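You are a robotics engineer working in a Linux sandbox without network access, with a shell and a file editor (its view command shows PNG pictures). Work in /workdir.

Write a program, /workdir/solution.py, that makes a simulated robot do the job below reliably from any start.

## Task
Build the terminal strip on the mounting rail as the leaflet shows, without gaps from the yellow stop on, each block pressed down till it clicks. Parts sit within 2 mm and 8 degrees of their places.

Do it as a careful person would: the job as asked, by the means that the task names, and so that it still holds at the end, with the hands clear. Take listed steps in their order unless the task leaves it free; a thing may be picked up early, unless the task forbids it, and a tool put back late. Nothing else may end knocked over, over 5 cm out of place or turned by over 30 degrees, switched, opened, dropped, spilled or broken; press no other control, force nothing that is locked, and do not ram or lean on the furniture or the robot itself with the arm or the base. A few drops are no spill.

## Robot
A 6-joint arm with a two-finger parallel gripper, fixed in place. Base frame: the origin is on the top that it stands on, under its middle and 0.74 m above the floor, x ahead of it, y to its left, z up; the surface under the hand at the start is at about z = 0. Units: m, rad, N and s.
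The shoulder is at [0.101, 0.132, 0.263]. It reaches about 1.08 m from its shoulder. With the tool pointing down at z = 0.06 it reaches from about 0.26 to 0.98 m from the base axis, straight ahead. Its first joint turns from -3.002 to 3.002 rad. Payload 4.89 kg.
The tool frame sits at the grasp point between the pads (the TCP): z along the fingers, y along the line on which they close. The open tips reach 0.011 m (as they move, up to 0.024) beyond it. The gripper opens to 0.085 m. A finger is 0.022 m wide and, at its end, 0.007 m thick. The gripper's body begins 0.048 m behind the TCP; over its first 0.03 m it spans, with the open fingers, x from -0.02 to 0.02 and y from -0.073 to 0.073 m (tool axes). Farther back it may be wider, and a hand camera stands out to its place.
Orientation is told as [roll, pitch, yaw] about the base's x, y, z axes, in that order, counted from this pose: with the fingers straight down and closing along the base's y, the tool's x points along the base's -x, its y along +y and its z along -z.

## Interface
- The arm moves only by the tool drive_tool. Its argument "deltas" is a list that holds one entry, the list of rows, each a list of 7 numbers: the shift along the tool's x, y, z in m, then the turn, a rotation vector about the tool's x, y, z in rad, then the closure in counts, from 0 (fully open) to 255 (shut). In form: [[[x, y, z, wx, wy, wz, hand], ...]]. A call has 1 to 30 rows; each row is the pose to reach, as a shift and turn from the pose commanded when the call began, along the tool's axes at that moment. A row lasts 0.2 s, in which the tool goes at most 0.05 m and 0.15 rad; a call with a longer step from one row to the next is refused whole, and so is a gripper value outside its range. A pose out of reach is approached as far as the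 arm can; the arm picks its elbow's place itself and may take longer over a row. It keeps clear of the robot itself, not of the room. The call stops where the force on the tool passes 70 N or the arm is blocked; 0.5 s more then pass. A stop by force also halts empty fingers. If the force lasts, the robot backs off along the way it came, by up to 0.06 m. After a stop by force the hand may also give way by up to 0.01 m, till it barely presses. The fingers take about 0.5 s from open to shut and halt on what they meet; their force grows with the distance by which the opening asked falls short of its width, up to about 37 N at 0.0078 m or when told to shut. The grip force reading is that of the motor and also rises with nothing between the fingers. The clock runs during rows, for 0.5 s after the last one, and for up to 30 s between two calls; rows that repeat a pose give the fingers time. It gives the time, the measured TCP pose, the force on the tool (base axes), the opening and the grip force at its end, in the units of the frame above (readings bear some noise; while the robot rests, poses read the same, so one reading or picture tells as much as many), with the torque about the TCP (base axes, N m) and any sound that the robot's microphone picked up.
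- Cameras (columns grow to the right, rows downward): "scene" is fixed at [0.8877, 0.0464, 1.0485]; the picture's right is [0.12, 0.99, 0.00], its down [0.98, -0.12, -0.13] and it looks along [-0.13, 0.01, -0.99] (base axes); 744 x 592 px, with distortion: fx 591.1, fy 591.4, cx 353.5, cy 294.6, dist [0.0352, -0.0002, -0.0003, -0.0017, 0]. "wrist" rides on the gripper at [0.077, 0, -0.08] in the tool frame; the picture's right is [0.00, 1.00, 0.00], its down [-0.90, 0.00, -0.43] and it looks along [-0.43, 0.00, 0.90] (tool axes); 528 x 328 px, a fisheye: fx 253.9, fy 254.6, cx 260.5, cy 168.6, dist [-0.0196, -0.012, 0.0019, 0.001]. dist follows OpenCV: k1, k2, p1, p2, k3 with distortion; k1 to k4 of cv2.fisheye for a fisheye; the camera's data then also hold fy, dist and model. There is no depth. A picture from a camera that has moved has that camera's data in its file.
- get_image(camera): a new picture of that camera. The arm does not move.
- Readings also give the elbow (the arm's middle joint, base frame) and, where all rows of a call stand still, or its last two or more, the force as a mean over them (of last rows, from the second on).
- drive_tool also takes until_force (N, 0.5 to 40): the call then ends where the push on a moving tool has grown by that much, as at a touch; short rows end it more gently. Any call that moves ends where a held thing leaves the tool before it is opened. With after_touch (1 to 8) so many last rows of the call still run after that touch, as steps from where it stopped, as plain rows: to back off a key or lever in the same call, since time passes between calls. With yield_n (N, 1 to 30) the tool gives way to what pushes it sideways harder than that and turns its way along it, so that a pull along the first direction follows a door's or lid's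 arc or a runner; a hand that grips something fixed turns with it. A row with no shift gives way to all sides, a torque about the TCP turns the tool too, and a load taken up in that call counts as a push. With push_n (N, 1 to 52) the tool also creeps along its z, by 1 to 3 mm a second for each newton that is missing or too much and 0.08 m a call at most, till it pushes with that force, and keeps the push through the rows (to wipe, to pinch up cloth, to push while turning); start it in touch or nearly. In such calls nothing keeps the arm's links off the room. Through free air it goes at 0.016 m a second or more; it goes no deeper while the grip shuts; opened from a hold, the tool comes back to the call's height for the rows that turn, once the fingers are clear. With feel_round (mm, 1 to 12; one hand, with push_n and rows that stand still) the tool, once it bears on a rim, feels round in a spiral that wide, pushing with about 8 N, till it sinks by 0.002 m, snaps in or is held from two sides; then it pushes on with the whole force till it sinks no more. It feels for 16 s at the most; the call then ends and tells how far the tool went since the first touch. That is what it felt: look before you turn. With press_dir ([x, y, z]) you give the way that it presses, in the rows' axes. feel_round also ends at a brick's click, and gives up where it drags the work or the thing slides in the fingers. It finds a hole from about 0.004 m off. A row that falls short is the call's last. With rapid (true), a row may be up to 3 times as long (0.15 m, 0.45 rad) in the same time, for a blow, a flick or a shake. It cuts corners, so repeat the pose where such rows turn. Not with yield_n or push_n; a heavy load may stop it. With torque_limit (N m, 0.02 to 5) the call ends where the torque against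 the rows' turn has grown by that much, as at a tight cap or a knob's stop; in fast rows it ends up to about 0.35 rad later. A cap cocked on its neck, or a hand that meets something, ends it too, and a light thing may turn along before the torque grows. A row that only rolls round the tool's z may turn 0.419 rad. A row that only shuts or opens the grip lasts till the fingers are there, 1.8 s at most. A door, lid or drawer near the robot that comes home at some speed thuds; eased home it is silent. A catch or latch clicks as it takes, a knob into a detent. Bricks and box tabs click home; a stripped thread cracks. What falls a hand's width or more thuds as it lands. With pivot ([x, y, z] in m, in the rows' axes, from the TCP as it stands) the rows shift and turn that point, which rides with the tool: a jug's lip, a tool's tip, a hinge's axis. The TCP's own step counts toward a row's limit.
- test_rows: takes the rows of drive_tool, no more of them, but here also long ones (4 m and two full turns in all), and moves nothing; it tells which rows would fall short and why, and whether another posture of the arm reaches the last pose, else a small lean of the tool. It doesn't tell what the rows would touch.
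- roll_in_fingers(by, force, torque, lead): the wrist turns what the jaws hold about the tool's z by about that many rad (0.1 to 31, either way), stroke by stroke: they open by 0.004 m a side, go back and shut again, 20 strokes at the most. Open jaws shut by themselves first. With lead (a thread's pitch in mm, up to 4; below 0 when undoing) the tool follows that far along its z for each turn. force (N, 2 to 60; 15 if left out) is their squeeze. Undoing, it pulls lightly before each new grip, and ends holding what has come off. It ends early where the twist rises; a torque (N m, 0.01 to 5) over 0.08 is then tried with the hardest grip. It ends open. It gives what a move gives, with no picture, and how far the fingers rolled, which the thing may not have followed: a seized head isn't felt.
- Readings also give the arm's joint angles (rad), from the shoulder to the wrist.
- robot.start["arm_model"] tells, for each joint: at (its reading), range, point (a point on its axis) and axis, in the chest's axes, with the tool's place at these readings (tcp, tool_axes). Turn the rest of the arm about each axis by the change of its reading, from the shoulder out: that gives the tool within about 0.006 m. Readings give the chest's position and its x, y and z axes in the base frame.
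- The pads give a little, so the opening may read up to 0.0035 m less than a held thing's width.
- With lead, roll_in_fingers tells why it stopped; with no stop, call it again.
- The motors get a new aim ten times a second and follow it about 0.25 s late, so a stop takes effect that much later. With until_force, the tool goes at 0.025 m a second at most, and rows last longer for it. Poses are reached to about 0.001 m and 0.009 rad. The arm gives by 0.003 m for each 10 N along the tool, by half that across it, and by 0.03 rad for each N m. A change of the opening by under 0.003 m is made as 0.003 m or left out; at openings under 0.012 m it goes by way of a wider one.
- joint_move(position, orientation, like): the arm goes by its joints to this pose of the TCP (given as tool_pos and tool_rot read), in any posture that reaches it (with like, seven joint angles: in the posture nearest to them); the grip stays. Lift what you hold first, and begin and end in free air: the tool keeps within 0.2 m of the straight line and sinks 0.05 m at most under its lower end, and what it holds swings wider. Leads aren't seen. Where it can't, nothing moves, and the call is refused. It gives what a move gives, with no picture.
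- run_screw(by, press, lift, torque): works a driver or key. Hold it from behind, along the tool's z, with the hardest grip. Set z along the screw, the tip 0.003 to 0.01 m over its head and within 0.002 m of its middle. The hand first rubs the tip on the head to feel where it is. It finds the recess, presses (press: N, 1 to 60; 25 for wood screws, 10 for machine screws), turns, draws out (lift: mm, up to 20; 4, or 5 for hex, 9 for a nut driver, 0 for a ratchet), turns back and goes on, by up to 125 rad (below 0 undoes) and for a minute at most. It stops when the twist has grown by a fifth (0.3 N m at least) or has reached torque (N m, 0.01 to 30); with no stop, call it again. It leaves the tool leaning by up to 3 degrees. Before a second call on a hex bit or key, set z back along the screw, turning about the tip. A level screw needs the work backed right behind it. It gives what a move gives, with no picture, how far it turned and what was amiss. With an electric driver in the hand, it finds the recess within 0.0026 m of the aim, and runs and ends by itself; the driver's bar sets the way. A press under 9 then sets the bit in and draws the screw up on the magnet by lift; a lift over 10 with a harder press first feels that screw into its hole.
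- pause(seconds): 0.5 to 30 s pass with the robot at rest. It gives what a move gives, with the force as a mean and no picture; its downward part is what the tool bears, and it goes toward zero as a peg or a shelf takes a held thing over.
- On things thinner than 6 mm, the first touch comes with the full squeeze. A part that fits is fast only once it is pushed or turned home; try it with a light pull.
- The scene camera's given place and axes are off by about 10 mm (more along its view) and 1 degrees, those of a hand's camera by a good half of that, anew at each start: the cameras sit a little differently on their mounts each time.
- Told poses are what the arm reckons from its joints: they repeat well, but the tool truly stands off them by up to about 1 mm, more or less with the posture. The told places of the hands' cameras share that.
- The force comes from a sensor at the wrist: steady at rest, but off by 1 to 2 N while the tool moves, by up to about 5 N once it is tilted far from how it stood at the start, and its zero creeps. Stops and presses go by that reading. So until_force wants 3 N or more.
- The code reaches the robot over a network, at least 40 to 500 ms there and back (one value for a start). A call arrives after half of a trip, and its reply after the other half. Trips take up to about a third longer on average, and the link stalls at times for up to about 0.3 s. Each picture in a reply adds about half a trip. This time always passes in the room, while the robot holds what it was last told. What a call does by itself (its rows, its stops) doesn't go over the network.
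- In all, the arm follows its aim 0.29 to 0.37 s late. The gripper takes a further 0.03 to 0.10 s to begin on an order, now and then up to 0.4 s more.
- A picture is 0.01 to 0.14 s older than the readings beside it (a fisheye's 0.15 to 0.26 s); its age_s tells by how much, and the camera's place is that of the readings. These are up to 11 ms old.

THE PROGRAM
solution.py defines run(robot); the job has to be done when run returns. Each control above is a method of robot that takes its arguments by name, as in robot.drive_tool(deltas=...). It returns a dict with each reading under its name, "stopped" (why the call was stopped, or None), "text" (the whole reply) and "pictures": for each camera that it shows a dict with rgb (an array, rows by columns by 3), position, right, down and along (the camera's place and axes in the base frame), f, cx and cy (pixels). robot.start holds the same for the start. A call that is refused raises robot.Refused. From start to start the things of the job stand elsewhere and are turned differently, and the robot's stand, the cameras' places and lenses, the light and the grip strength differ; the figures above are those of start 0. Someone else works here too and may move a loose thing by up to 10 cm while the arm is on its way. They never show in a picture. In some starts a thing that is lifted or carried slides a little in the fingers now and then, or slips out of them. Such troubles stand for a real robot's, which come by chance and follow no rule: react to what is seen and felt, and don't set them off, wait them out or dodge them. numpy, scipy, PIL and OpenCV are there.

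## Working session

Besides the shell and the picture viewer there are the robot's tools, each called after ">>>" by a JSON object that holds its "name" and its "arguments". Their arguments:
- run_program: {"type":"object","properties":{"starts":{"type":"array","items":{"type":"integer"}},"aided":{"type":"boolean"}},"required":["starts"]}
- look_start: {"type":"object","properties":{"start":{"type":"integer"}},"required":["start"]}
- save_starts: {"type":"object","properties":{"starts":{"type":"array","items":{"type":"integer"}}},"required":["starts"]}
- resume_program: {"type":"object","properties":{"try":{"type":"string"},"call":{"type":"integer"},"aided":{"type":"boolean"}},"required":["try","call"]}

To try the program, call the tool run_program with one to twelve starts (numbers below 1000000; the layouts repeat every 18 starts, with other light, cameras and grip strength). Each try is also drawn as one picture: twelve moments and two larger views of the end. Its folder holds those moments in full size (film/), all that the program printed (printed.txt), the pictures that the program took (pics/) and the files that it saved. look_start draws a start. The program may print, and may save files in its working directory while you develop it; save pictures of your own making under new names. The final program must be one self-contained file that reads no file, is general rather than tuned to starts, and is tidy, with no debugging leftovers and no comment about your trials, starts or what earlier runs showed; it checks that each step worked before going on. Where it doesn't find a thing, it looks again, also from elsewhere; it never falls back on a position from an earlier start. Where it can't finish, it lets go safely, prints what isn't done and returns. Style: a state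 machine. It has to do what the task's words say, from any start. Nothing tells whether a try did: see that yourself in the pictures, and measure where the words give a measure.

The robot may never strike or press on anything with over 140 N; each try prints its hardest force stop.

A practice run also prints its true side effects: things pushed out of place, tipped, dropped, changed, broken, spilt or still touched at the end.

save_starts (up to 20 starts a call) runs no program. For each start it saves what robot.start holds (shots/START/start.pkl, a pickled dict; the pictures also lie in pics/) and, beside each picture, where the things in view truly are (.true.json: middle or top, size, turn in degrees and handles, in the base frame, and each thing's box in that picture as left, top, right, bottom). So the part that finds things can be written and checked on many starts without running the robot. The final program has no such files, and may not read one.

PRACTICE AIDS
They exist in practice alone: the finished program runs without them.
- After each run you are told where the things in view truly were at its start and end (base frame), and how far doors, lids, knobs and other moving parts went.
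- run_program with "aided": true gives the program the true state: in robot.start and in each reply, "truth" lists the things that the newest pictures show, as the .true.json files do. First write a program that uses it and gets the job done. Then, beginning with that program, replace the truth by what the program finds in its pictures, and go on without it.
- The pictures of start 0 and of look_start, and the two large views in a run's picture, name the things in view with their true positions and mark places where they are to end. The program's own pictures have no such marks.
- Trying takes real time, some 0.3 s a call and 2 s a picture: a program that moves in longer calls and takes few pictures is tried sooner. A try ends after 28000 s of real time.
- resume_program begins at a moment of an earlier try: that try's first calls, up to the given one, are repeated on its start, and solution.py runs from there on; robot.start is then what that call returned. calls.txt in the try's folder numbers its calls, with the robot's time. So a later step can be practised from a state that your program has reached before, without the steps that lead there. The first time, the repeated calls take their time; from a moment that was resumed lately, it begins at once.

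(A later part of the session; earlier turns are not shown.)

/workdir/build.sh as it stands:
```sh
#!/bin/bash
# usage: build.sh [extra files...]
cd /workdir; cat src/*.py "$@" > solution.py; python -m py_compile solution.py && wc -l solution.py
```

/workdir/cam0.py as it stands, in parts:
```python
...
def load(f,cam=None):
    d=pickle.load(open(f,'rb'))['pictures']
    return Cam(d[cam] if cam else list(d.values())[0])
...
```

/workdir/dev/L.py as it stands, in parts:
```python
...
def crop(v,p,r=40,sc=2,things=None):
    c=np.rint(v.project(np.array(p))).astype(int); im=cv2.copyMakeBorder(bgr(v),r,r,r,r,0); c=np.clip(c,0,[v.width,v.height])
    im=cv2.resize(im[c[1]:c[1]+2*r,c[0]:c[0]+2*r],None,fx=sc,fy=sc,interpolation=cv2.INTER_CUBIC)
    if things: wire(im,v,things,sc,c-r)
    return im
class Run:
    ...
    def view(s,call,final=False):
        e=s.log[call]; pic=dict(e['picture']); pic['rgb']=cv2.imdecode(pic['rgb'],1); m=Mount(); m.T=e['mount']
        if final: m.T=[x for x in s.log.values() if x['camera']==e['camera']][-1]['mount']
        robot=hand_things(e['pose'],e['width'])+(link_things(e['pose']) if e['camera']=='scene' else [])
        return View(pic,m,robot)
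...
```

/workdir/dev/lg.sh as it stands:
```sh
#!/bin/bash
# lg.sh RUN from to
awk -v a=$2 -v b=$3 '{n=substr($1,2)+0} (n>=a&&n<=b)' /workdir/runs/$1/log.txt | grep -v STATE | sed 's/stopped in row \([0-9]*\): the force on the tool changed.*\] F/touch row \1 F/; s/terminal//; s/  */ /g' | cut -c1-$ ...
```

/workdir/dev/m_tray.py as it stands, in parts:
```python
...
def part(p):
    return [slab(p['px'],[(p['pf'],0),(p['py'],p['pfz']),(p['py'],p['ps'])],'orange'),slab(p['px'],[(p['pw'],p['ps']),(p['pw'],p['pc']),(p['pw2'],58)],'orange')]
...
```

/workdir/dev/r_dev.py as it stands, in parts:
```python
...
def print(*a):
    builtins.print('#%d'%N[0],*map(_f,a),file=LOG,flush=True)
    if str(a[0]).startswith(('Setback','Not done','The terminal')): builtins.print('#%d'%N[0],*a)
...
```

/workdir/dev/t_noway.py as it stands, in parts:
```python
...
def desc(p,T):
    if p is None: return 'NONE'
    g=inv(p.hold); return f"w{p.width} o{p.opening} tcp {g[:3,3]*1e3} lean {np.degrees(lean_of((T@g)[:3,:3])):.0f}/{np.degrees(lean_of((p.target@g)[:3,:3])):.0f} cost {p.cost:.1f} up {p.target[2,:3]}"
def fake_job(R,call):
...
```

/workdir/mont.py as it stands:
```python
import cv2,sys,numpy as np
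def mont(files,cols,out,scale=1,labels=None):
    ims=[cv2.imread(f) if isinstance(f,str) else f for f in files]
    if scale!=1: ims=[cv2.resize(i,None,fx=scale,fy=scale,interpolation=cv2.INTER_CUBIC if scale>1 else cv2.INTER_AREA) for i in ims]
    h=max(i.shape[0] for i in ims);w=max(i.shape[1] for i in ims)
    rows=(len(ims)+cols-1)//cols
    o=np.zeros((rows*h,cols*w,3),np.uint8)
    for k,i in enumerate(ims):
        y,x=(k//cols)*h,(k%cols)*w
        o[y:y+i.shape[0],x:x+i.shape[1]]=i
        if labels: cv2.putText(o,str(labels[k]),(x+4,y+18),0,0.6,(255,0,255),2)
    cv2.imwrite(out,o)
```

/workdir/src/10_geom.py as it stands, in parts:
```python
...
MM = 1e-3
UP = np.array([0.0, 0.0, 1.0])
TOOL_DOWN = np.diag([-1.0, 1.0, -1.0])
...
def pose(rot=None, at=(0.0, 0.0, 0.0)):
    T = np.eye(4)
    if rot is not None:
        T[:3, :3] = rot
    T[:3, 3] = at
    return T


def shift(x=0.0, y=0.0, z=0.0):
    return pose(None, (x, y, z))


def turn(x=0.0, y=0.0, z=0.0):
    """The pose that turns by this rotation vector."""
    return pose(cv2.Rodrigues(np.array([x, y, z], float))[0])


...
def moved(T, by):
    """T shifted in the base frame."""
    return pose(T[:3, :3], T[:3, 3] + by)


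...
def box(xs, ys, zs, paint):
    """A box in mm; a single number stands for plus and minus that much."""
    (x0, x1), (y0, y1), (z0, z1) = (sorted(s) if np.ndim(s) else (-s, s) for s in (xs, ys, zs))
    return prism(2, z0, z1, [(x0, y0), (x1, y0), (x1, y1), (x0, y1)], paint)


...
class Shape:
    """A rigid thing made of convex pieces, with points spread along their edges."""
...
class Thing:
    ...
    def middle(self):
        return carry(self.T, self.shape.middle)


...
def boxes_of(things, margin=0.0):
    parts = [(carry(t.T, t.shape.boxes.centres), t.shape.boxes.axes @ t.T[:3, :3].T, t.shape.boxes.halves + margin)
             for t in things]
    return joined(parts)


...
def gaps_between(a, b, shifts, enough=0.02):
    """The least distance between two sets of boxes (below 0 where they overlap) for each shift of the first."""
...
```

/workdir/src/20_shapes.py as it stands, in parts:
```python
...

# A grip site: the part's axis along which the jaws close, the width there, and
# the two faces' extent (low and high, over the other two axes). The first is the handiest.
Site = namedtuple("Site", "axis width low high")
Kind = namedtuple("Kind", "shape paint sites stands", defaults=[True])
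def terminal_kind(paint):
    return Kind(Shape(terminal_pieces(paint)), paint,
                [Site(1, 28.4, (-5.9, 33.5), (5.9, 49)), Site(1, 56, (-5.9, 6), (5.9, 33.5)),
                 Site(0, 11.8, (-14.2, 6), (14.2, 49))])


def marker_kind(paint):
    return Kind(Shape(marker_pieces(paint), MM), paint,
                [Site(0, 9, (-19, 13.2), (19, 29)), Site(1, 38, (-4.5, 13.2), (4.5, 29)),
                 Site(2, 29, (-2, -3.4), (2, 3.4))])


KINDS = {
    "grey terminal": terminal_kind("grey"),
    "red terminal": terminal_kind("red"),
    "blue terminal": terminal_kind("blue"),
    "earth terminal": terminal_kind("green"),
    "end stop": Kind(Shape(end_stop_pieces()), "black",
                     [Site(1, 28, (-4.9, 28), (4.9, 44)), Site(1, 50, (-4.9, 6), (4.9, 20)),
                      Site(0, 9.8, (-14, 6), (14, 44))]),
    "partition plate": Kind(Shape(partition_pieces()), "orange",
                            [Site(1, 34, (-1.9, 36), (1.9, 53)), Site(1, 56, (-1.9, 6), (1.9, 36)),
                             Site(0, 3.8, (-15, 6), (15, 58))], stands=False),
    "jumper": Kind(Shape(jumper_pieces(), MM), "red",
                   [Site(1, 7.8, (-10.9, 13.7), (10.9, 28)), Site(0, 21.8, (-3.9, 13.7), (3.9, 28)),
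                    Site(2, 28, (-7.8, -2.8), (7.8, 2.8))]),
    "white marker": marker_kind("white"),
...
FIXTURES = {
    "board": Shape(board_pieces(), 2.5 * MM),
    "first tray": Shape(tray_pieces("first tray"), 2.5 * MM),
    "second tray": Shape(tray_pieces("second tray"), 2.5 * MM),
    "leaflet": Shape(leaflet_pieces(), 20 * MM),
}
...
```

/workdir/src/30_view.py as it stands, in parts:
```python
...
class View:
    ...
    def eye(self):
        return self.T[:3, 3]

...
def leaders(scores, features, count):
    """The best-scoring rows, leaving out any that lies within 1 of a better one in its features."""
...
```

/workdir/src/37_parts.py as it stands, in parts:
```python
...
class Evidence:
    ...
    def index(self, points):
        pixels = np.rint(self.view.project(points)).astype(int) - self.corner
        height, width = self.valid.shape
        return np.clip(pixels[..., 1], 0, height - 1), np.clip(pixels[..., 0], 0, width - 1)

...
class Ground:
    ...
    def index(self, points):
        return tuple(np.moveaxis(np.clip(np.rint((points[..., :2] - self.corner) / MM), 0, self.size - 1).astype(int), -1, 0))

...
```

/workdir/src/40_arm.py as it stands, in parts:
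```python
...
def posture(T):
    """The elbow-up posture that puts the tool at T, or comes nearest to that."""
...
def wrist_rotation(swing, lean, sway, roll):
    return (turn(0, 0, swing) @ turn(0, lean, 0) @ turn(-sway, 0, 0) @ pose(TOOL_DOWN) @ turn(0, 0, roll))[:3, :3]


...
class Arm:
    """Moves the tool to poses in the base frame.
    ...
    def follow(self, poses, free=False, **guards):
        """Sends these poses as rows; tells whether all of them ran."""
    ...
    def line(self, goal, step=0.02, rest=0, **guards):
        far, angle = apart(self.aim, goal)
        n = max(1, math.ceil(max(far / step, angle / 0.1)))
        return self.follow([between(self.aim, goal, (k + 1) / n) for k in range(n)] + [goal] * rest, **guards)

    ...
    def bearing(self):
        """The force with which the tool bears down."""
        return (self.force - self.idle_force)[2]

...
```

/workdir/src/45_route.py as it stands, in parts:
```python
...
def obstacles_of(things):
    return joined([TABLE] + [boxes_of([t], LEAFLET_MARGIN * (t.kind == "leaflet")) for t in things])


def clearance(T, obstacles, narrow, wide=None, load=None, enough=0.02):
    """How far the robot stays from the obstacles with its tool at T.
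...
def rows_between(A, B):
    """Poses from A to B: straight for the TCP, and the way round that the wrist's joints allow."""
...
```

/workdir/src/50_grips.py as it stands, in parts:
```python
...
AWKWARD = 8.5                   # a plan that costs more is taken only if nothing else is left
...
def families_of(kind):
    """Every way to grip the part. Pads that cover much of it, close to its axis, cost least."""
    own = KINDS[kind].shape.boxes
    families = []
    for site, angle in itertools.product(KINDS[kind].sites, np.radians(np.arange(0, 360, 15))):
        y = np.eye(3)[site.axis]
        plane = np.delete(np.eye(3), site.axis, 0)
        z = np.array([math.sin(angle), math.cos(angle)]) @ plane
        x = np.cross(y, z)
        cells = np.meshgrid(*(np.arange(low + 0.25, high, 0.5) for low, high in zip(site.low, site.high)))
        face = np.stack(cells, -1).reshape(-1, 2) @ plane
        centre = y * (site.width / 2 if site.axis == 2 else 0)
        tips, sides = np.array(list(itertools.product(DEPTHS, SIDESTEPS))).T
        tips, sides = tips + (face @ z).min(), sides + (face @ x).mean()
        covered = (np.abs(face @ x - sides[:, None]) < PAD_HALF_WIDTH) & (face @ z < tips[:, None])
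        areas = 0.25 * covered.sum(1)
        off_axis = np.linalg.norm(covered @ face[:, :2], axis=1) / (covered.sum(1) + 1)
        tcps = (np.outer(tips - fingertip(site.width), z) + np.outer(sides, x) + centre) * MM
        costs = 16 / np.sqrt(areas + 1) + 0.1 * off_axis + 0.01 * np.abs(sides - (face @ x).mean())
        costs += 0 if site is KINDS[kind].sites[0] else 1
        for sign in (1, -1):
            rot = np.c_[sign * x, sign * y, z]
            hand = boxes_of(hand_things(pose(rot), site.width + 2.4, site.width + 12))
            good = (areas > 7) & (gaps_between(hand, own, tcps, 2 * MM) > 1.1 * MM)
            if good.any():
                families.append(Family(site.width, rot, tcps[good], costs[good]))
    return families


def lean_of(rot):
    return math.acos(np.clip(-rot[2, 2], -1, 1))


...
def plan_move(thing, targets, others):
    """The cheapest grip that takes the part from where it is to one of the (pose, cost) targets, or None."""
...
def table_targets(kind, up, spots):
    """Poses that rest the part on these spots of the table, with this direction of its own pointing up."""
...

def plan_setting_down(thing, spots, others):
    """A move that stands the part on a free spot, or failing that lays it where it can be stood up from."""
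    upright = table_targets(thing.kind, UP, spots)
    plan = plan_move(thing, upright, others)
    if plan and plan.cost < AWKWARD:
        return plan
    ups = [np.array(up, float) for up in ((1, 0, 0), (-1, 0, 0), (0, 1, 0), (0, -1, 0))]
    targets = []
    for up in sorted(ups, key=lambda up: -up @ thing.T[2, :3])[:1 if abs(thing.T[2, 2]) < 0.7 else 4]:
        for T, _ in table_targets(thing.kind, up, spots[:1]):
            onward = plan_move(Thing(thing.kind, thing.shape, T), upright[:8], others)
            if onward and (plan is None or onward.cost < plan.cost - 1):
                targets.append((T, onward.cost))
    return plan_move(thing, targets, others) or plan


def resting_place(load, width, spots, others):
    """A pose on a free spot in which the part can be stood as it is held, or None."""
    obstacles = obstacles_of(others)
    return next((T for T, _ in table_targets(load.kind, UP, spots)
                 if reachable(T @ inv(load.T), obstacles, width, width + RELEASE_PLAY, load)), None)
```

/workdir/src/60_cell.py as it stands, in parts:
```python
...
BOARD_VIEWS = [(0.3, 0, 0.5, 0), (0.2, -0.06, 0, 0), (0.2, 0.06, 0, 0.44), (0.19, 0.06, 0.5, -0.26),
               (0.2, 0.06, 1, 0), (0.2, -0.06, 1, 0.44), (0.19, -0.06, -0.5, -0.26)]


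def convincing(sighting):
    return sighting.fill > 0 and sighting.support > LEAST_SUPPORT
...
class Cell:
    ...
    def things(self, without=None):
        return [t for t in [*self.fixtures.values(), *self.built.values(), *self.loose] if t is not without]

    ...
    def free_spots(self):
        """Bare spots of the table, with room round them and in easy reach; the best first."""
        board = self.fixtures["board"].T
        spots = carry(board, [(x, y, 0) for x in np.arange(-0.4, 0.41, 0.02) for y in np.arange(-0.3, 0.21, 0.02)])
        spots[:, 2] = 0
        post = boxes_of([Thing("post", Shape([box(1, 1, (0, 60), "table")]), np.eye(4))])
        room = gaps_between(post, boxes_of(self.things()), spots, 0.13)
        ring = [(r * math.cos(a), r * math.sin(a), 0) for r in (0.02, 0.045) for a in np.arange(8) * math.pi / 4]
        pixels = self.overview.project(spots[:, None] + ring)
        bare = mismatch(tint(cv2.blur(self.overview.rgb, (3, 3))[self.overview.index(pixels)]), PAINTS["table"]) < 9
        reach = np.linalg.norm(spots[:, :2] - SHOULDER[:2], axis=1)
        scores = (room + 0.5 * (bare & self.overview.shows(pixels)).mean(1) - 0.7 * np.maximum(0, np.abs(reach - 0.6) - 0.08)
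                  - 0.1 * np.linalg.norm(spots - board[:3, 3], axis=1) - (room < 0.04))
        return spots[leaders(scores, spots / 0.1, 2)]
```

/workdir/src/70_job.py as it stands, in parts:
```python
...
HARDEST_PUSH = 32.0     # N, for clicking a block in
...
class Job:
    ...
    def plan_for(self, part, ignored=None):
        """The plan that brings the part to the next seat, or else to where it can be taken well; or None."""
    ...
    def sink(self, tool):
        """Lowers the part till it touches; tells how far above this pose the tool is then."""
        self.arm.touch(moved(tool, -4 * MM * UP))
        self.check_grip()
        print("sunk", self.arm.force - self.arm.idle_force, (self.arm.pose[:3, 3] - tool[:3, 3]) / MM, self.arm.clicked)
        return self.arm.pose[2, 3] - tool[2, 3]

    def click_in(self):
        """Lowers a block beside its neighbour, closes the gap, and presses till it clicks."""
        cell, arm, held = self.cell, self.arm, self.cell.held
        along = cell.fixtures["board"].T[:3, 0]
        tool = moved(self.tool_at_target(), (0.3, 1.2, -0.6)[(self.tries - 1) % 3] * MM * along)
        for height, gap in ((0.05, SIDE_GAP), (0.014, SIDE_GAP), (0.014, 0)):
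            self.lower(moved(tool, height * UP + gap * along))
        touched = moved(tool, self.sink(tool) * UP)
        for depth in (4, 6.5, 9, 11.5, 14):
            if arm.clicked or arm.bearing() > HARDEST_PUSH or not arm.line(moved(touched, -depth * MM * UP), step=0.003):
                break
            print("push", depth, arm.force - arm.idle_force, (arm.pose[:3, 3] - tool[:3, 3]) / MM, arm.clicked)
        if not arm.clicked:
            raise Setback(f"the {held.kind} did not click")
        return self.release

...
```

```bash
cd /workdir; for d in runs/018* runs/019* runs/020*; do awk -v d=$d '/ plan /{p=$0} /gripped/{n++; split(p,a," plan "); w=a[2]; sub(/^[a-z ]*/,"",w); sub(/ .*/,"",w); c[w]++} /DROPPED/{p="forced"} /left the tool/&&/reply/{print d, $1, substr(p,1,90)} END{s=""; for(k in c) s=s" "k":"c[k]; print "   ",d,n,s}' $d/log.txt; done
```

```text
    runs/018_start2 16  7.8:2 28.4:9 9:2 28:2 34:1
    runs/018_start3 16  7.8:2 28.4:9 9:2 28:1 34:1 50:1
runs/018_start4 #251 #245 plan earth terminal 28.4 [13.87  0.   57.85] 0.263 0.263 3.01 [0.521 0.322 0.021]
    runs/018_start4 18  7.8:2 28.4:10 9:2 28:2 34:1 56:1
    runs/018_start5 11  28.4:9 28:1 34:1
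    runs/019_start0 16  7.8:2 28.4:9 28:2 34:1 38:2
    runs/019_start1 2  28:1 38:1
    runs/019_start12 5  28.4:4 28:1
    runs/019_start13 17  7.8:3 28:2 38:1 9:1 28.4:9 34:1
    runs/019_start16 17  7.8:2 28.4:9 9:1 28:2 34:1 38:2
    runs/019_start17 17  7.8:3 28.4:9 9:2 28:2 34:1
runs/019_start23 #154 #147 plan partition plate 34 [ 0.1   0.   61.13] 0.00117 0.00484 2.07 [ 0.41  -0.552  0.02
    runs/019_start23 6  28.4:4 28:1 34:1
    runs/019_start9 10  28.4:7 28:1 34:1 38:1
runs/020_start1 #263 #258 plan red terminal 28.4 [ 7.1   0.   59.62] 0.00018 0.00272 1.64 [0.511 0.384 0.022] 1
    runs/020_start1 34  7.8:4 21.8:2 28.4:20 9:1 28:2 34:1 38:2 56:2
runs/020_start12 #174 #168 plan grey terminal 11.8 [ 0.   10.96 55.38] 0.787 0.785 13.8 [ 0.37 -0.59  0.  ] 1
runs/020_start12 #188 #182 plan grey terminal 11.8 [ 0.   16.55 27.5 ] 0.754 0 16.7 [ 0.406 -0.57   0.028] 2.22e
runs/020_start12 #234 #230 plan earth terminal 28.4 [ 7.1   0.   59.62] 0.00245 0.0023 1.64 [ 0.64  -0.31   0.02
runs/020_start12 #339 #332 plan red terminal 11.8 [ 0.   16.55 15.5 ] 0.741 0 17 [ 0.406 -0.57   0.028] 2.22e-16
    runs/020_start12 33  7.8:2 11.8:3 21.8:2 28.4:15 9:2 28:4 34:2 38:2 56:1
    runs/020_start6 15  11.8:2 3.8:1 28.4:10 28:1 34:1
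runs/020_start7 #369 #364 plan jumper 7.8 [-1.9   0.   40.92] 0.00187 0.00211 1.17 [ 0.562 -0.41   0.057] 1
    runs/020_start7 19  7.8:2 28.4:11 28:3 34:2 56:1
```

```bash
cd /workdir; sed -n '169,176p;184,190p;334,341p' runs/020_start12/calls.txt | cut -c1-260
```

```text
169 355.8 s drive_tool
170 360.1 s drive_tool
171 361.3 s drive_tool
172 362.7 s drive_tool
173 364.3 s drive_tool
174 366.3 s drive_tool
175 367.5 s drive_tool
176 368.5 s drive_tool
184 390.3 s drive_tool
185 391.5 s drive_tool
186 392.8 s drive_tool
187 394.4 s drive_tool
188 398.7 s drive_tool
189 399.9 s drive_tool
190 400.8 s drive_tool
334 669.3 s drive_tool
335 670.4 s drive_tool
336 671.8 s drive_tool
337 673.4 s drive_tool
338 680.2 s drive_tool
339 682.6 s drive_tool
340 683.8 s drive_tool
341 684.8 s drive_tool
```

```bash
cd /workdir; cat > dev/r_slip.py <<'EOF'

np.set_printoptions(suppress=True,precision=1,linewidth=200)
def run(robot):
    arm=Arm(robot); arm.closure=255
    def show():
        r=robot.get_image(camera='wrist'); p=arm.pose
        t=min(r['truth'],key=lambda t:np.linalg.norm(p[:3,3]-t['centre']))
        print(t['name'],(t['centre']-p[:3,3])@p[:3,:3]/MM,t['tilt'],t['yaw'],'w',round(arm.width,1),'lean',round(np.degrees(lean_of(p[:3,:3]))),arm.stopped)
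    show()
    for k in range(2):
        arm.follow([arm.aim]*10); show()
    A=arm.aim; a=posture(A).angles
    goal=pose(wrist_rotation(a[0],0,0,a[3]-1.5*np.sign(a[3])),A[:3,3]+(-0.1,-0.1,0.02))
    rows=rows_between(A,goal)
    for k in range(0,len(rows),4):
        arm.follow(rows[k:k+4],free=True); show()
    rows=rows_between(arm.aim,A)
    arm.follow(rows,free=True); show()
    rows=rows_between(arm.aim,goal)
    arm.follow(rows,free=True); show()
EOF
./build.sh dev/r_slip.py
```

```text
2024 solution.py
```

>>> {"name": "resume_program", "arguments": {"try": "020_start12", "call": 187, "aided": true}}

```text
start 12: the program ran to its end; ended at 411 s after 17 calls; force stops 0; side effects: none; picture: runs/021_start12/film.png
truly, at the start (base frame, m): jumper bridge middle [0.496, -0.352, 0.004], turned -139.0 degrees; white group marker middle [0.573, -0.458, 0.015], turned -170.0 degrees; jumper bridge middle [1.036, -0.228, 0.014], turned 20.0 degrees; yellow group marker middle [0.541, -0.282, 0.013], turned 26.0 degrees; end stop middle [0.3, -0.284, 0.03], turned -5.0 degrees; grey terminal middle [0.387, -0.291, 0.033], turned -5.0 degrees; grey terminal middle [0.336, -0.383, 0.033], turned -5.0 degrees; grey terminal middle [0.872, -0.172, 0.033], turned 3.0 degrees; earth terminal middle [0.344, -0.288, 0.033], turned -5.0 degrees; partition plate middle [0.877, -0.267, 0.037], turned 3.0 degrees; red terminal middle [0.38, -0.387, 0.033], turned -5.0 degrees; red terminal middle [0.828, -0.174, 0.033], turned 3.0 degrees; blue terminal middle [0.431, -0.295, 0.033], turned -5.0 degrees; blue terminal middle [0.916, -0.169, 0.033], turned 3.0 degrees; earth terminal middle [0.96, -0.167, 0.033], turned 3.0 degrees; end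 stop middle [0.921, -0.265, 0.03], turned 3.0 degrees
truly, at the end (base frame, m): jumper bridge middle [0.496, -0.352, 0.004], turned -139.0 degrees; white group marker middle [0.573, -0.458, 0.015], turned -170.0 degrees; jumper bridge middle [1.036, -0.228, 0.014], turned 20.0 degrees; yellow group marker middle [0.541, -0.282, 0.013], turned 18.0 degrees; end stop middle [0.524, -0.204, 0.005], turned 127.0 degrees; grey terminal middle [0.603, -0.31, 0.046], turned 1.0 degrees; grey terminal middle [0.448, -0.502, 0.025], turned -133.0 degrees; grey terminal middle [0.615, -0.31, 0.046], turned 0.0 degrees; earth terminal middle [0.344, -0.288, 0.033], turned -5.0 degrees; partition plate middle [0.877, -0.267, 0.037], turned 3.0 degrees; red terminal middle [0.38, -0.387, 0.033], turned -5.0 degrees; red terminal middle [0.828, -0.174, 0.033], turned 3.0 degrees; blue terminal middle [0.431, -0.295, 0.033], turned -5.0 degrees; blue terminal middle [0.916, -0.169, 0.033], turned 3.0 degrees; earth terminal middle [0.96, -0.167, 0.033], turned 3.0 degrees; end stop middle [0.592, -0.31, 0.044], turned 0.0 degrees
grey terminal [ 4.1 -0.2 15.1] 131 138.0 w 12.0 lean 43 None
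grey terminal [ 4.4 -0.1 14.9] 131 138.0 w 12.0 lean 43 None
grey terminal [ 4.4 -0.1 14.9] 131 138.0 w 12.0 lean 43 None
grey terminal [ 4.2  0.4 14.9] 117 162.0 w 12.0 lean 32 None
grey terminal [ 4.1 -0.3 14.9] 102 -172.0 w 12.0 lean 21 None
grey terminal [ 3.5  0.  14.9] 91 -145.0 w 12.0 lean 9 None
grey terminal [ 4.3  0.3 14.8] 88 -128.0 w 12.0 lean 0 None
grey terminal [  2.4 -31.9 120.5] 0 -133.0 w 0.0 lean 8 stopped in row 3: the held thing left the tool; the commanded pose is now the measured one
grey terminal [  9.1  11.1 126.4] 0 -133.0 w 0.0 lean 0 None
```

```bash
cd /workdir; cat > dev/t.py <<'EOF'
from t_noway import *
name='020_start7'; R=Run(name); j=fake_job(R,403); c=j.cell
k,T=pickle.load(open(f'v/{name}.part','rb')); part=Thing(k,KINDS[k].shape,T); c.loose.append(part)
others=c.things(without=part); obs=obstacles_of(others); spots=c.free_spots()
for t in others: print(t.kind,t.middle) if t.kind in FIXTURES else 0
for sp in spots:
  for yaw in range(0,360,45):
    out=[]
    for roll in (0,np.pi/2,np.pi,-np.pi/2):
        T=shift(*sp)@shift(z=0.03)@turn(0,0,np.radians(yaw))@turn(0,np.pi/4)@pose(TOOL_DOWN)@turn(0,0,roll)
        out.append('%.2f/%.0f'%(posture(T).spare,clearance(T,obs,10)*1e3))
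    print(sp,yaw,out)
EOF
python dev/t.py
```

```text
first tray [ 0.32 -0.49  0.01]
second tray [ 0.79 -0.4   0.01]
board [ 0.55 -0.41  0.02]
leaflet [ 0.66 -0.12  0.13]
[ 0.55 -0.29  0.  ] 0 ['0.74/5', '0.74/4', '0.27/5', '0.74/2']
[ 0.55 -0.29  0.  ] 45 ['0.41/-60', '0.41/-60', '0.41/-60', '0.23/-60']
[ 0.55 -0.29  0.  ] 90 ['-0.30/-129', '-0.30/-129', '-0.30/-129', '-0.30/-129']
[ 0.55 -0.29  0.  ] 135 ['-0.89/-30', '-0.89/-30', '-0.89/-30', '-0.89/-30']
[ 0.55 -0.29  0.  ] 180 ['-0.49/5', '-0.49/2', '-0.49/5', '-0.49/4']
[ 0.55 -0.29  0.  ] 225 ['0.41/-16', '0.23/-16', '0.41/-11', '0.41/-16']
[ 0.55 -0.29  0.  ] 270 ['0.73/-33', '0.73/-27', '0.28/-20', '0.73/-27']
[ 0.55 -0.29  0.  ] 315 ['1.02/-16', '1.02/-13', '-0.17/-11', '1.02/-13']
[ 0.15 -0.67  0.  ] 0 ['0.38/5', '0.38/4', '0.38/5', '0.08/4']
[ 0.15 -0.67  0.  ] 45 ['-0.21/5', '-0.21/4', '-0.21/2', '-0.21/4']
[ 0.15 -0.67  0.  ] 90 ['-0.63/5', '-0.63/4', '-0.63/5', '-0.63/4']
[ 0.15 -0.67  0.  ] 135 ['-0.18/5', '-0.18/4', '-0.18/5', '-0.18/4']
[ 0.15 -0.67  0.  ] 180 ['0.41/5', '0.26/4', '0.41/5', '0.41/4']
[ 0.15 -0.67  0.  ] 225 ['0.75/5', '0.75/4', '0.25/5', '0.75/4']
[ 0.15 -0.67  0.  ] 270 ['0.46/5', '0.46/4', '-0.14/5', '0.46/4']
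[ 0.15 -0.67  0.  ] 315 ['0.67/5', '0.67/4', '0.35/5', '0.67/4']
```

```bash
cd /workdir; python - <<'EOF'
import re
def sub(f,a,b):
    s=open(f).read(); assert s.count(a)==1,(f,a,s.count(a)); open(f,'w').write(s.replace(a,b))
f='src/20_shapes.py'
sub(f,'''# A grip site: the part's axis along which the jaws close, the width there, and
# the two faces' extent (low and high, over the other two axes). The first is the handiest.
Site = namedtuple("Site", "axis width low high")''','''# A grip site: the part's axis along which the jaws close, the width there, the two faces' extent
# (low and high, over the other two axes) and the middle between them. A part's first site is its handiest.
Site = namedtuple("Site", "axis width low high middle", defaults=[0])''')
sub(f,'''                 Site(0, 11.8, (-14.2, 6), (14.2, 49))])''','''                 Site(0, 11.8, (-14.2, 6), (14.2, 49)), Site(2, 43, (-5.9, -14.2), (5.9, 14.2), 27.5)])''')
sub(f,'''Site(2, 29, (-2, -3.4), (2, 3.4))])''','''Site(2, 29, (-2, -3.4), (2, 3.4), 14.5)])''')
sub(f,'''                      Site(0, 9.8, (-14, 6), (14, 44))]),''','''                      Site(0, 9.8, (-14, 6), (14, 44)), Site(2, 38, (-4.9, -14), (4.9, 14), 25)]),''')
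sub(f,'''                             Site(0, 3.8, (-15, 6), (15, 58))], stands=False),''','''                             Site(0, 3.8, (-15, 6), (15, 58)), Site(2, 52, (-1.9, -13), (1.9, 13), 32)],
                            stands=False),''')
sub(f,'''Site(2, 28, (-7.8, -2.8), (7.8, 2.8))]),''','''Site(2, 28, (-7.8, -2.8), (7.8, 2.8), 14)]),''')
f='src/50_grips.py'
sub(f,'''        centre = y * (site.width / 2 if site.axis == 2 else 0)
''','')
sub(f,'''np.outer(sides, x) + centre) * MM''','''np.outer(sides, x) + site.middle * y) * MM''')
s=open(f).read()
a=s.index('def plan_setting_down'); b=s.index('def resting_place')
s=s[:a]+'''def plan_setting_down(thing, spots, others):
    """A move that stands the part on a free spot, or failing that lays it where it can be stood up from."""
    plan = plan_move(thing, table_targets(thing.kind, UP, spots), others) if KINDS[thing.kind].stands else None
    if plan and plan.cost < AWKWARD:
        return plan
    sides = [np.array(up, float) for up in ((1, 0, 0), (-1, 0, 0), (0, 1, 0), (0, -1, 0))]
    sides = [up for up in sides[:4 if KINDS[thing.kind].stands else 2] if up @ thing.T[2, :3] > -0.5]
    for spot in spots:
        targets = []
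        for T in (T for up in sides for T, _ in table_targets(thing.kind, up, [spot])):
            onward = plan_move(Thing(thing.kind, thing.shape, T), table_targets(thing.kind, UP, [spot]), others)
            if onward and (plan is None or onward.cost < plan.cost - 1):
                targets.append((T, onward.cost))
        laying = plan_move(thing, targets, others)
        if laying or plan:
            return laying or plan
    return plan_move(thing, [target for up in sides for target in table_targets(thing.kind, up, spots)], others)


'''+s[b:]
open(f,'w').write(s)
f='src/60_cell.py'
sub(f,'''        post = boxes_of([Thing("post", Shape([box(1, 1, (0, 60), "table")]), np.eye(4))])
        room = gaps_between(post, boxes_of(self.things()), spots, 0.13)
''','''        room = gaps_between(LEANING_ROOM.boxes, boxes_of(self.things()), spots, 0.13)
''')
sub(f,'''        return spots[leaders(scores, spots / 0.1, 2)]''','''        return spots[leaders(scores, spots / 0.1, 3)]''')
sub(f,'''               (0.2, 0.06, 1, 0), (0.2, -0.06, 1, 0.44), (0.19, -0.06, -0.5, -0.26)]
''','''               (0.2, 0.06, 1, 0), (0.2, -0.06, 1, 0.44), (0.19, -0.06, -0.5, -0.26)]
# The room over a spot of the table that a leaning hand needs, on top of what an upright one does.
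LEANING_ROOM = Shape([box(1, 1, (0, 60), "hand"), box(30, 30, (60, 120), "hand"), box(90, 90, (120, 200), "hand")], 0.1)
''')
f='src/70_job.py'
sub(f,'''        touched = moved(tool, self.sink(tool) * UP)
        for depth in (4, 6.5, 9, 11.5, 14):
            if arm.clicked or arm.bearing() > HARDEST_PUSH or not arm.line(moved(touched, -depth * MM * UP), step=0.003):
                break
            print("push", depth, arm.force''','''        for height in np.arange(self.sink(tool) - 4 * MM, -15 * MM, -2.5 * MM):
            if arm.clicked or arm.bearing() > HARDEST_PUSH or not arm.line(moved(tool, height * UP), step=0.003):
                break
            print("push", height, arm.force''')
EOF
cat > dev/t.py <<'EOF'
from t_noway import *
for name,call in (('020_start7',403),('020_start6',319)):
    R=Run(name); j=fake_job(R,call); c=j.cell
    k,T=pickle.load(open(f'v/{name}.part','rb')); part=Thing(k,KINDS[k].shape,T); c.loose.append(part)
    print(c.free_spots()); t0=time.time()
    for n in range(4):
        p=j.plan_for(part); print(desc(p,part.T),p and p.target[:3,3],'%.1fs'%(time.time()-t0)); t0=time.time()
        if p is None or p.target[2,3]>0.02 and p.target[2,2]>0.9: break
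        part.T=p.target
EOF
python dev/t.py
```

```text
[[ 0.15 -0.67  0.  ]
 [ 0.63 -0.27  0.  ]
 [ 0.25 -0.65  0.  ]]
w7.8 o19.8 tcp [17.79  0.    0.43] lean 45/45 cost 18.5 up [1. 0. 0.] [ 0.16 -0.67  0.01] 2.5s
w7.8 o19.8 tcp [16.73  0.   40.41] lean 45/45 cost 5.2 up [ 0. -0.  1.] [ 0.59 -0.41  0.06] 0.1s
[[ 0.57 -0.42  0.  ]
 [ 0.45 -0.4   0.  ]
 [ 0.52  0.24  0.  ]]
w43 o55 tcp [25.03  8.01 27.5 ] lean 7/45 cost 20.5 up [0. 1. 0.] [ 0.57 -0.4   0.03] 1.4s
w11.8 o23.8 tcp [ 0.    6.21 56.16] lean 60/30 cost 13.4 up [0. 0. 1.] [0.52 0.24 0.  ] 0.2s
w28.4 o40.4 tcp [ 7.1   0.   59.62] lean 0/0 cost 1.6 up [-0. -0.  1.] [ 0.7  -0.22  0.02] 0.1s
```

```bash
cd /workdir; python - <<'EOF'
def sub(f,a,b):
    s=open(f).read(); assert s.count(a)==1,(f,a,s.count(a)); open(f,'w').write(s.replace(a,b))
f='src/50_grips.py'
sub(f,'''            onward = plan_move(Thing(thing.kind, thing.shape, T), table_targets(thing.kind, UP, [spot]), others)
            if onward and (plan is None or onward.cost < plan.cost - 1):
                targets.append((T, onward.cost))''','''            lying = Thing(thing.kind, thing.shape, T)
            onward = plan_move(lying, table_targets(thing.kind, UP, [spot]), others)
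            if onward and (plan is None or onward.cost < plan.cost - 1):
                targets.append((T, onward.cost + 100 * lying.middle[2]))''')
sub(f,'''or failing that lays it where it can be stood up from."""''','''or failing that lays it low where it can be stood up from."""''')
EOF
python dev/t.py; ./build.sh dev/r_dev.py dev/r_drop.py
```

```text
[[ 0.15 -0.67  0.  ]
 [ 0.63 -0.27  0.  ]
 [ 0.25 -0.65  0.  ]]
w7.8 o19.8 tcp [17.79  0.    0.43] lean 45/45 cost 19.5 up [1. 0. 0.] [ 0.16 -0.67  0.01] 2.8s
w7.8 o19.8 tcp [16.73  0.   40.41] lean 45/45 cost 5.2 up [ 0. -0.  1.] [ 0.59 -0.41  0.06] 0.1s
[[ 0.57 -0.42  0.  ]
 [ 0.45 -0.4   0.  ]
 [ 0.52  0.24  0.  ]]
w43 o55 tcp [25.03  8.01 27.5 ] lean 7/45 cost 21.6 up [1. 0. 0.] [ 0.55 -0.41  0.01] 1.4s
w28.4 o40.4 tcp [21.48  0.   54.85] lean 45/45 cost 13.8 up [0. 0. 1.] [ 0.41 -0.35  0.  ] 0.2s
w28.4 o40.4 tcp [ 7.1   0.   59.62] lean 0/0 cost 1.6 up [-0. -0.  1.] [ 0.7  -0.22  0.02] 0.1s
2077 solution.py
```

>>> {"name": "run_program", "arguments": {"starts": [6,7,8,10], "aided": true}}

```text
start 6: the program ran to its end; ended at 1271 s after 600 calls; force stops 0; side effects: none; picture: runs/022_start6/film.png
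truly, at the start (base frame, m): jumper bridge middle [0.544, -0.271, 0.014], turned -47.0 degrees; white group marker middle [0.417, -0.107, 0.015], turned 155.0 degrees; jumper bridge middle [0.651, -0.309, 0.014], turned -34.0 degrees; yellow group marker middle [0.78, -0.15, 0.015], turned -60.0 degrees; end stop middle [0.601, 0.114, 0.03], turned -61.0 degrees; grey terminal middle [0.643, 0.037, 0.033], turned -61.0 degrees; grey terminal middle [0.538, 0.029, 0.033], turned -61.0 degrees; grey terminal middle [0.87, -0.289, 0.033], turned -54.0 degrees; earth terminal middle [0.622, 0.075, 0.033], turned -61.0 degrees; partition plate middle [0.793, -0.345, 0.037], turned -54.0 degrees; red terminal middle [0.559, -0.009, 0.033], turned -61.0 degrees; red terminal middle [0.844, -0.253, 0.033], turned -54.0 degrees; blue terminal middle [0.665, -0.002, 0.033], turned -61.0 degrees; blue terminal middle [0.896, -0.324, 0.033], turned -54.0 degrees; earth terminal middle [0.922, -0.36, 0.033], turned -54.0 degrees; end stop middle [0.819, -0.381, 0.03], turned -54.0 degrees
truly, at the end (base frame, m): jumper bridge middle [0.785, -0.326, 0.012], turned 151.0 degrees; white group marker middle [0.417, -0.107, 0.015], turned 155.0 degrees; jumper bridge middle [0.673, -0.192, 0.072], turned 135.0 degrees; yellow group marker middle [0.78, -0.15, 0.015], turned -60.0 degrees; end stop middle [0.624, -0.143, 0.044], turned -45.0 degrees; grey terminal middle [0.632, -0.15, 0.046], turned -45.0 degrees; grey terminal middle [0.64, -0.159, 0.046], turned -45.0 degrees; grey terminal middle [0.649, -0.168, 0.046], turned -45.0 degrees; earth terminal middle [0.657, -0.176, 0.046], turned -44.0 degrees; partition plate middle [0.663, -0.182, 0.051], turned -45.0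 degrees; red terminal middle [0.669, -0.188, 0.046], turned -45.0 degrees; red terminal middle [0.678, -0.197, 0.046], turned -45.0 degrees; blue terminal middle [0.695, -0.214, 0.046], turned -45.0 degrees; blue terminal middle [0.686, -0.205, 0.046], turned -45.0 degrees; earth terminal middle [0.704, -0.222, 0.046], turned -45.0 degrees; end stop middle [0.712, -0.23, 0.044], turned -45.0 degrees
#151 Setback: the partition plate is not between the jaws
#178 Setback: the partition plate is not between the jaws
#260 Setback: the blue terminal is not between the jaws
#331 Setback: the earth terminal is not between the jaws
#382 Setback: the end stop is not between the jaws
#464 Setback: the jumper is not between the jaws
#472 Setback: there is no way to take the jumper
#479 Setback: there is no way to take the jumper
#486 Setback: there is no way to take the jumper
#493 Setback: there is no way to take the jumper
#500 Setback: there is no way to take the jumper
#507 Setback: there is no way to take the jumper
#514 Setback: there is no way to take the jumper
#521 Setback: there is no way to take the jumper
#528 Setback: there is no way to take the jumper
#535 Setback: there is no way to take the jumper
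#542 Setback: there is no way to take the jumper
#549 Setback: there is no way to take the jumper
#556 Setback: there is no way to take the jumper
#563 Setback: there is no way to take the jumper
#570 Setback: there is no way to take the jumper
#577 Setback: there is no way to take the jumper
#584 Setback: there is no way to take the jumper
#591 Setback: there is no way to take the jumper
#598 Setback: there is no way to take the jumper
#600 Not done. Still to be fitted: jumper, white marker, yellow marker.

start 7: the program ran to its end; ended at 1082 s after 525 calls; force stops 0; side effects: none; picture: runs/022_start7/film.png
truly, at the start (base frame, m): jumper bridge middle [0.197, -0.419, 0.014], turned 38.0 degrees; white group marker middle [0.62, -0.49, 0.015], turned 80.0 degrees; jumper bridge middle [0.826, -0.556, 0.014], turned 7.0 degrees; yellow group marker middle [0.925, -0.322, 0.015], turned -156.0 degrees; end stop middle [0.252, -0.448, 0.03], turned 8.0 degrees; grey terminal middle [0.339, -0.435, 0.033], turned 8.0 degrees; grey terminal middle [0.309, -0.537, 0.033], turned 8.0 degrees; grey terminal middle [0.777, -0.354, 0.033], turned -8.0 degrees; earth terminal middle [0.295, -0.442, 0.033], turned 8.0 degrees; partition plate middle [0.764, -0.449, 0.037], turned -8.0 degrees; red terminal middle [0.353, -0.53, 0.033], turned 8.0 degrees; red terminal middle [0.734, -0.348, 0.033], turned -8.0 degrees; blue terminal middle [0.382, -0.429, 0.033], turned 8.0 degrees; blue terminal middle [0.821, -0.36, 0.033], turned -8.0 degrees; earth terminal middle [0.865, -0.366, 0.033], turned -8.0 degrees; end stop middle [0.808, -0.455, 0.03], turned -8.0 degrees
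truly, at the end (base frame, m): jumper bridge middle [0.562, -0.41, 0.072], turned 0.0 degrees; white group marker middle [0.492, -0.41, 0.067], turned 179.0 degrees; jumper bridge middle [0.586, -0.41, 0.072], turned 0.0 degrees; yellow group marker middle [0.616, -0.41, 0.067], turned 1.0 degrees; end stop middle [0.616, -0.41, 0.044], turned 0.0 degrees; grey terminal middle [0.528, -0.41, 0.046], turned 0.0 degrees; grey terminal middle [0.503, -0.41, 0.046], turned -180.0 degrees; grey terminal middle [0.515, -0.41, 0.046], turned 0.0 degrees; earth terminal middle [0.54, -0.41, 0.046], turned 0.0 degrees; partition plate middle [0.548, -0.41, 0.051], turned 180.0 degrees; red terminal middle [0.556, -0.41, 0.046], turned 0.0 degrees; red terminal middle [0.568, -0.41, 0.046], turned 1.0 degrees; blue terminal middle [0.593, -0.41, 0.046], turned -180.0 degrees; blue terminal middle [0.58, -0.41, 0.046], turned 1.0 degrees; earth terminal middle [0.605, -0.41, 0.046], turned 0.0 degrees; end stop middle [0.492, -0.41, 0.044], turned 1.0 degrees
#51 Setback: the end stop is not between the jaws
#88 Setback: the grey terminal is not between the jaws
#102 Setback: the grey terminal is not between the jaws
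#210 Setback: the partition plate is not between the jaws
#224 Setback: the move was stopped: stopped in row 28: the held thing left the tool; the commanded pose is now the measured one
#238 Setback: the move was stopped: stopped in row 10: the held thing left the tool; the commanded pose is now the measured one
#313 Setback: the blue terminal is not between the jaws
#348 Setback: the blue terminal is not between the jaws
#463 Setback: the white marker is not between the jaws
#496 Setback: the yellow marker is not between the jaws
#525 The terminal strip is built.

start 8: the program ran to its end; ended at 1146 s after 550 calls; force stops 0; side effects: none; picture: runs/022_start8/film.png
truly, at the start (base frame, m): jumper bridge middle [0.699, 0.386, 0.014], turned -32.0 degrees; white group marker middle [0.555, 0.503, 0.015], turned 44.0 degrees; jumper bridge middle [0.448, 0.346, 0.014], turned 129.0 degrees; yellow group marker middle [0.607, 0.237, 0.015], turned -146.0 degrees; end stop middle [0.727, 0.615, 0.03], turned -142.0 degrees; grey terminal middle [0.658, 0.561, 0.033], turned -142.0 degrees; grey terminal middle [0.633, 0.663, 0.033], turned -142.0 degrees; grey terminal middle [0.439, 0.133, 0.033], turned -154.0 degrees; earth terminal middle [0.692, 0.588, 0.033], turned -142.0 degrees; partition plate middle [0.397, 0.22, 0.037], turned -154.0 degrees; red terminal middle [0.598, 0.636, 0.033], turned -142.0 degrees; red terminal middle [0.478, 0.152, 0.033], turned -154.0 degrees; blue terminal middle [0.623, 0.533, 0.033], turned -142.0 degrees; blue terminal middle [0.399, 0.114, 0.033], turned -154.0 degrees; earth terminal middle [0.359, 0.095, 0.033], turned -154.0 degrees; end stop middle [0.358, 0.201, 0.03], turned -154.0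 degrees
truly, at the end (base frame, m): jumper bridge middle [0.551, 0.352, 0.072], turned 45.0 degrees; white group marker middle [0.599, 0.402, 0.067], turned -134.0 degrees; jumper bridge middle [0.533, 0.335, 0.072], turned -135.0 degrees; yellow group marker middle [0.512, 0.314, 0.067], turned -135.0 degrees; end stop middle [0.512, 0.314, 0.044], turned -135.0 degrees; grey terminal middle [0.592, 0.394, 0.046], turned -135.0 degrees; grey terminal middle [0.583, 0.385, 0.046], turned 45.0 degrees; grey terminal middle [0.575, 0.377, 0.046], turned -135.0 degrees; earth terminal middle [0.566, 0.368, 0.046], turned -135.0 degrees; partition plate middle [0.56, 0.362, 0.051], turned -134.0 degrees; red terminal middle [0.546, 0.348, 0.046], turned -135.0 degrees; red terminal middle [0.554, 0.356, 0.046], turned -135.0 degrees; blue terminal middle [0.537, 0.339, 0.046], turned -135.0 degrees; blue terminal middle [0.528, 0.33, 0.046], turned -135.0 degrees; earth terminal middle [0.52, 0.322, 0.046], turned -135.0 degrees; end stop middle [0.6, 0.402, 0.044], turned -135.0 degrees
#70 Setback: the grey terminal is not between the jaws
#113 Setback: the grey terminal is not between the jaws
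#143 Setback: the grey terminal is not where it was
#285 Setback: the blue terminal is not between the jaws
#356 Setback: the blue terminal is not between the jaws
#494 Setback: the white marker is not between the jaws
#507 Setback: the yellow marker is not between the jaws
#550 The terminal strip is built.

start 10: the program ran to its end; ended at 136 s after 62 calls; force stops 0; side effects: none; picture: runs/022_start10/film.png
truly, at the start (base frame, m): jumper bridge middle [0.18, -0.407, 0.014], turned 57.0 degrees; white group marker middle [0.567, -0.332, 0.015], turned 124.0 degrees; jumper bridge middle [0.653, -0.329, 0.014], turned -61.0 degrees; yellow group marker middle [0.928, -0.307, 0.015], turned -86.0 degrees; end stop middle [0.297, -0.446, 0.03], turned -24.0 degrees; grey terminal middle [0.378, -0.481, 0.033], turned -24.0 degrees; grey terminal middle [0.299, -0.551, 0.033], turned -24.0 degrees; grey terminal middle [0.774, -0.285, 0.033], turned -6.0 degrees; earth terminal middle [0.338, -0.464, 0.033], turned -24.0 degrees; partition plate middle [0.764, -0.381, 0.037], turned -6.0 degrees; red terminal middle [0.34, -0.569, 0.033], turned -24.0 degrees; red terminal middle [0.73, -0.281, 0.033], turned -6.0 degrees; blue terminal middle [0.418, -0.499, 0.033], turned -24.0 degrees; blue terminal middle [0.817, -0.29, 0.033], turned -6.0 degrees; earth terminal middle [0.861, -0.294, 0.033], turned -6.0 degrees; end stop middle [0.807, -0.385, 0.03], turned -6.0 degrees
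truly, at the end (base frame, m): jumper bridge middle [0.18, -0.407, 0.014], turned 57.0 degrees; white group marker middle [0.567, -0.332, 0.015], turned 124.0 degrees; jumper bridge middle [0.653, -0.329, 0.014], turned -61.0 degrees; yellow group marker middle [0.928, -0.307, 0.015], turned -86.0 degrees; end stop middle [0.297, -0.446, 0.03], turned -24.0 degrees; grey terminal middle [0.378, -0.481, 0.033], turned -24.0 degrees; grey terminal middle [0.299, -0.551, 0.033], turned -24.0 degrees; grey terminal middle [0.774, -0.285, 0.033], turned -6.0 degrees; earth terminal middle [0.338, -0.464, 0.033], turned -24.0 degrees; partition plate middle [0.764, -0.381, 0.037], turned -6.0 degrees; red terminal middle [0.34, -0.569, 0.033], turned -24.0 degrees; red terminal middle [0.73, -0.281, 0.033], turned -6.0 degrees; blue terminal middle [0.418, -0.499, 0.033], turned -24.0 degrees; blue terminal middle [0.817, -0.29, 0.033], turned -6.0 degrees; earth terminal middle [0.861, -0.294, 0.033], turned -6.0 degrees; end stop middle [0.807, -0.385, 0.03], turned -6.0 degrees
#41 Setback: no clear way leads there
#42 Setback: no clear way leads there
#43 Setback: no clear way leads there
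#44 Setback: no clear way leads there
#45 Setback: no clear way leads there
#46 Setback: no clear way leads there
#47 Setback: no clear way leads there
#48 Setback: no clear way leads there
#49 Setback: no clear way leads there
#50 Setback: no clear way leads there
#51 Setback: no clear way leads there
#52 Setback: no clear way leads there
#53 Setback: no clear way leads there
#54 Setback: no clear way leads there
#55 Setback: no clear way leads there
#56 Setback: no clear way leads there
#57 Setback: no clear way leads there
#58 Setback: no clear way leads there
#59 Setback: no clear way leads there
#60 Setback: no clear way leads there
#61 Setback: no clear way leads there
#62 Not done. Still to be fitted: end stop, grey terminal, grey terminal, grey terminal, earth terminal, partition plate, red terminal, red terminal, blue terminal, blue terminal, earth terminal, end stop, jumper, jumper, white marker, yellow marker.
```

```bash
cd /workdir; dev/lg.sh 022_start10 28 43; grep STATE runs/022_start10/log.txt | head -12 | tr '\n' ' '; echo; dev/lg.sh 022_start6 460 473; cat > dev/t.py <<'EOF'
from L import *
ims=[]
R=Run('022_start6')
for c in (470,472): ims.append(crop(R.view(c),[0.785,-0.326,0.012],60,4))
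cv2.imwrite('v/a.png',np.hstack(ims))
EOF
python dev/t.py
```

```text
#28 measure second tray 0.74 0.83
#28 measure board 0.79 0.89
#28 measure first tray 0.77 0.87
#28 measure second tray 0.71 0.87
#28 scene [ 0.006 -0.006 -0.008] 0.717
#28 hint red 0.595 [ 0.177 -0.402 0.009]
#28 hint red 0.591 [ 0.655 -0.324 0.008]
#30 glimpse jumper [ 0.652 -0.329 0.014] 0.000208 0.8 0.776 []
#32 examined jumper [ 0.652 -0.329 0.014] [-0. -0. 1.] 0.000448 0.788 0.825
#32 hint yellow 0.553 [ 0.926 -0.304 0.011]
#34 glimpse yellow marker [ 0.927 -0.308 0.015] 0.000299 0.95 0.845 []
#37 examined yellow marker [ 0.927 -0.307 0.014] [-0. -0.001 1. ] 0.000497 0.94 0.761
#37 hint white 0.465 [ 0.564 -0.328 0.013]
#39 glimpse white marker [ 0.566 -0.332 0.015] 0.000256 0.907 0.637 []
#41 examined white marker [ 0.566 -0.332 0.014] [-0.001 0.001 1. ] 0.000432 0.796 0.534
#41 hint red 0.221 [ 0.349 -0.551 0.054]
#41 hint red 0.178 [ 0.331 -0.59 0.054]
#41 hint red 0.145 [ 0.339 -0.57 0.069]
#41 Setback: no clear way leads there
#42 Setback: no clear way leads there
#43 Setback: no clear way leads there
#0 STATE sight #3 STATE measure #41 STATE choose #41 STATE search #41 STATE recover #42 STATE choose #42 STATE search #42 STATE recover #43 STATE choose #43 STATE search #43 STATE recover #44 STATE choose 
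#460 gripped 8.1 [-0.41 -0.69 0.21]
#463 reply 930 ['heard: thud'] F [-1.1, -0.2, 0.0] w 0.0279
#464 DROPPED jumper [ 0.702 -0.221 0.135]
#464 Setback: the jumper is not between the jaws
#468 TRUTH jumper bridge [0.785, -0.326, 0.012] 151 90
#468 plug 13 [-0.342 0.013 -0. ] 0.00052 0 -0.598 0.243
#468 hint red 0.561 [ 0.789 -0.32 0.016]
#470 glimpse jumper [ 0.785 -0.326 0.012] 0.000267 0.733 0.717 []
#472 examined jumper [ 0.785 -0.326 0.012] [-0.001 1. 0. ] 0.000546 0.75 0.749
#472 Setback: there is no way to take the jumper
```

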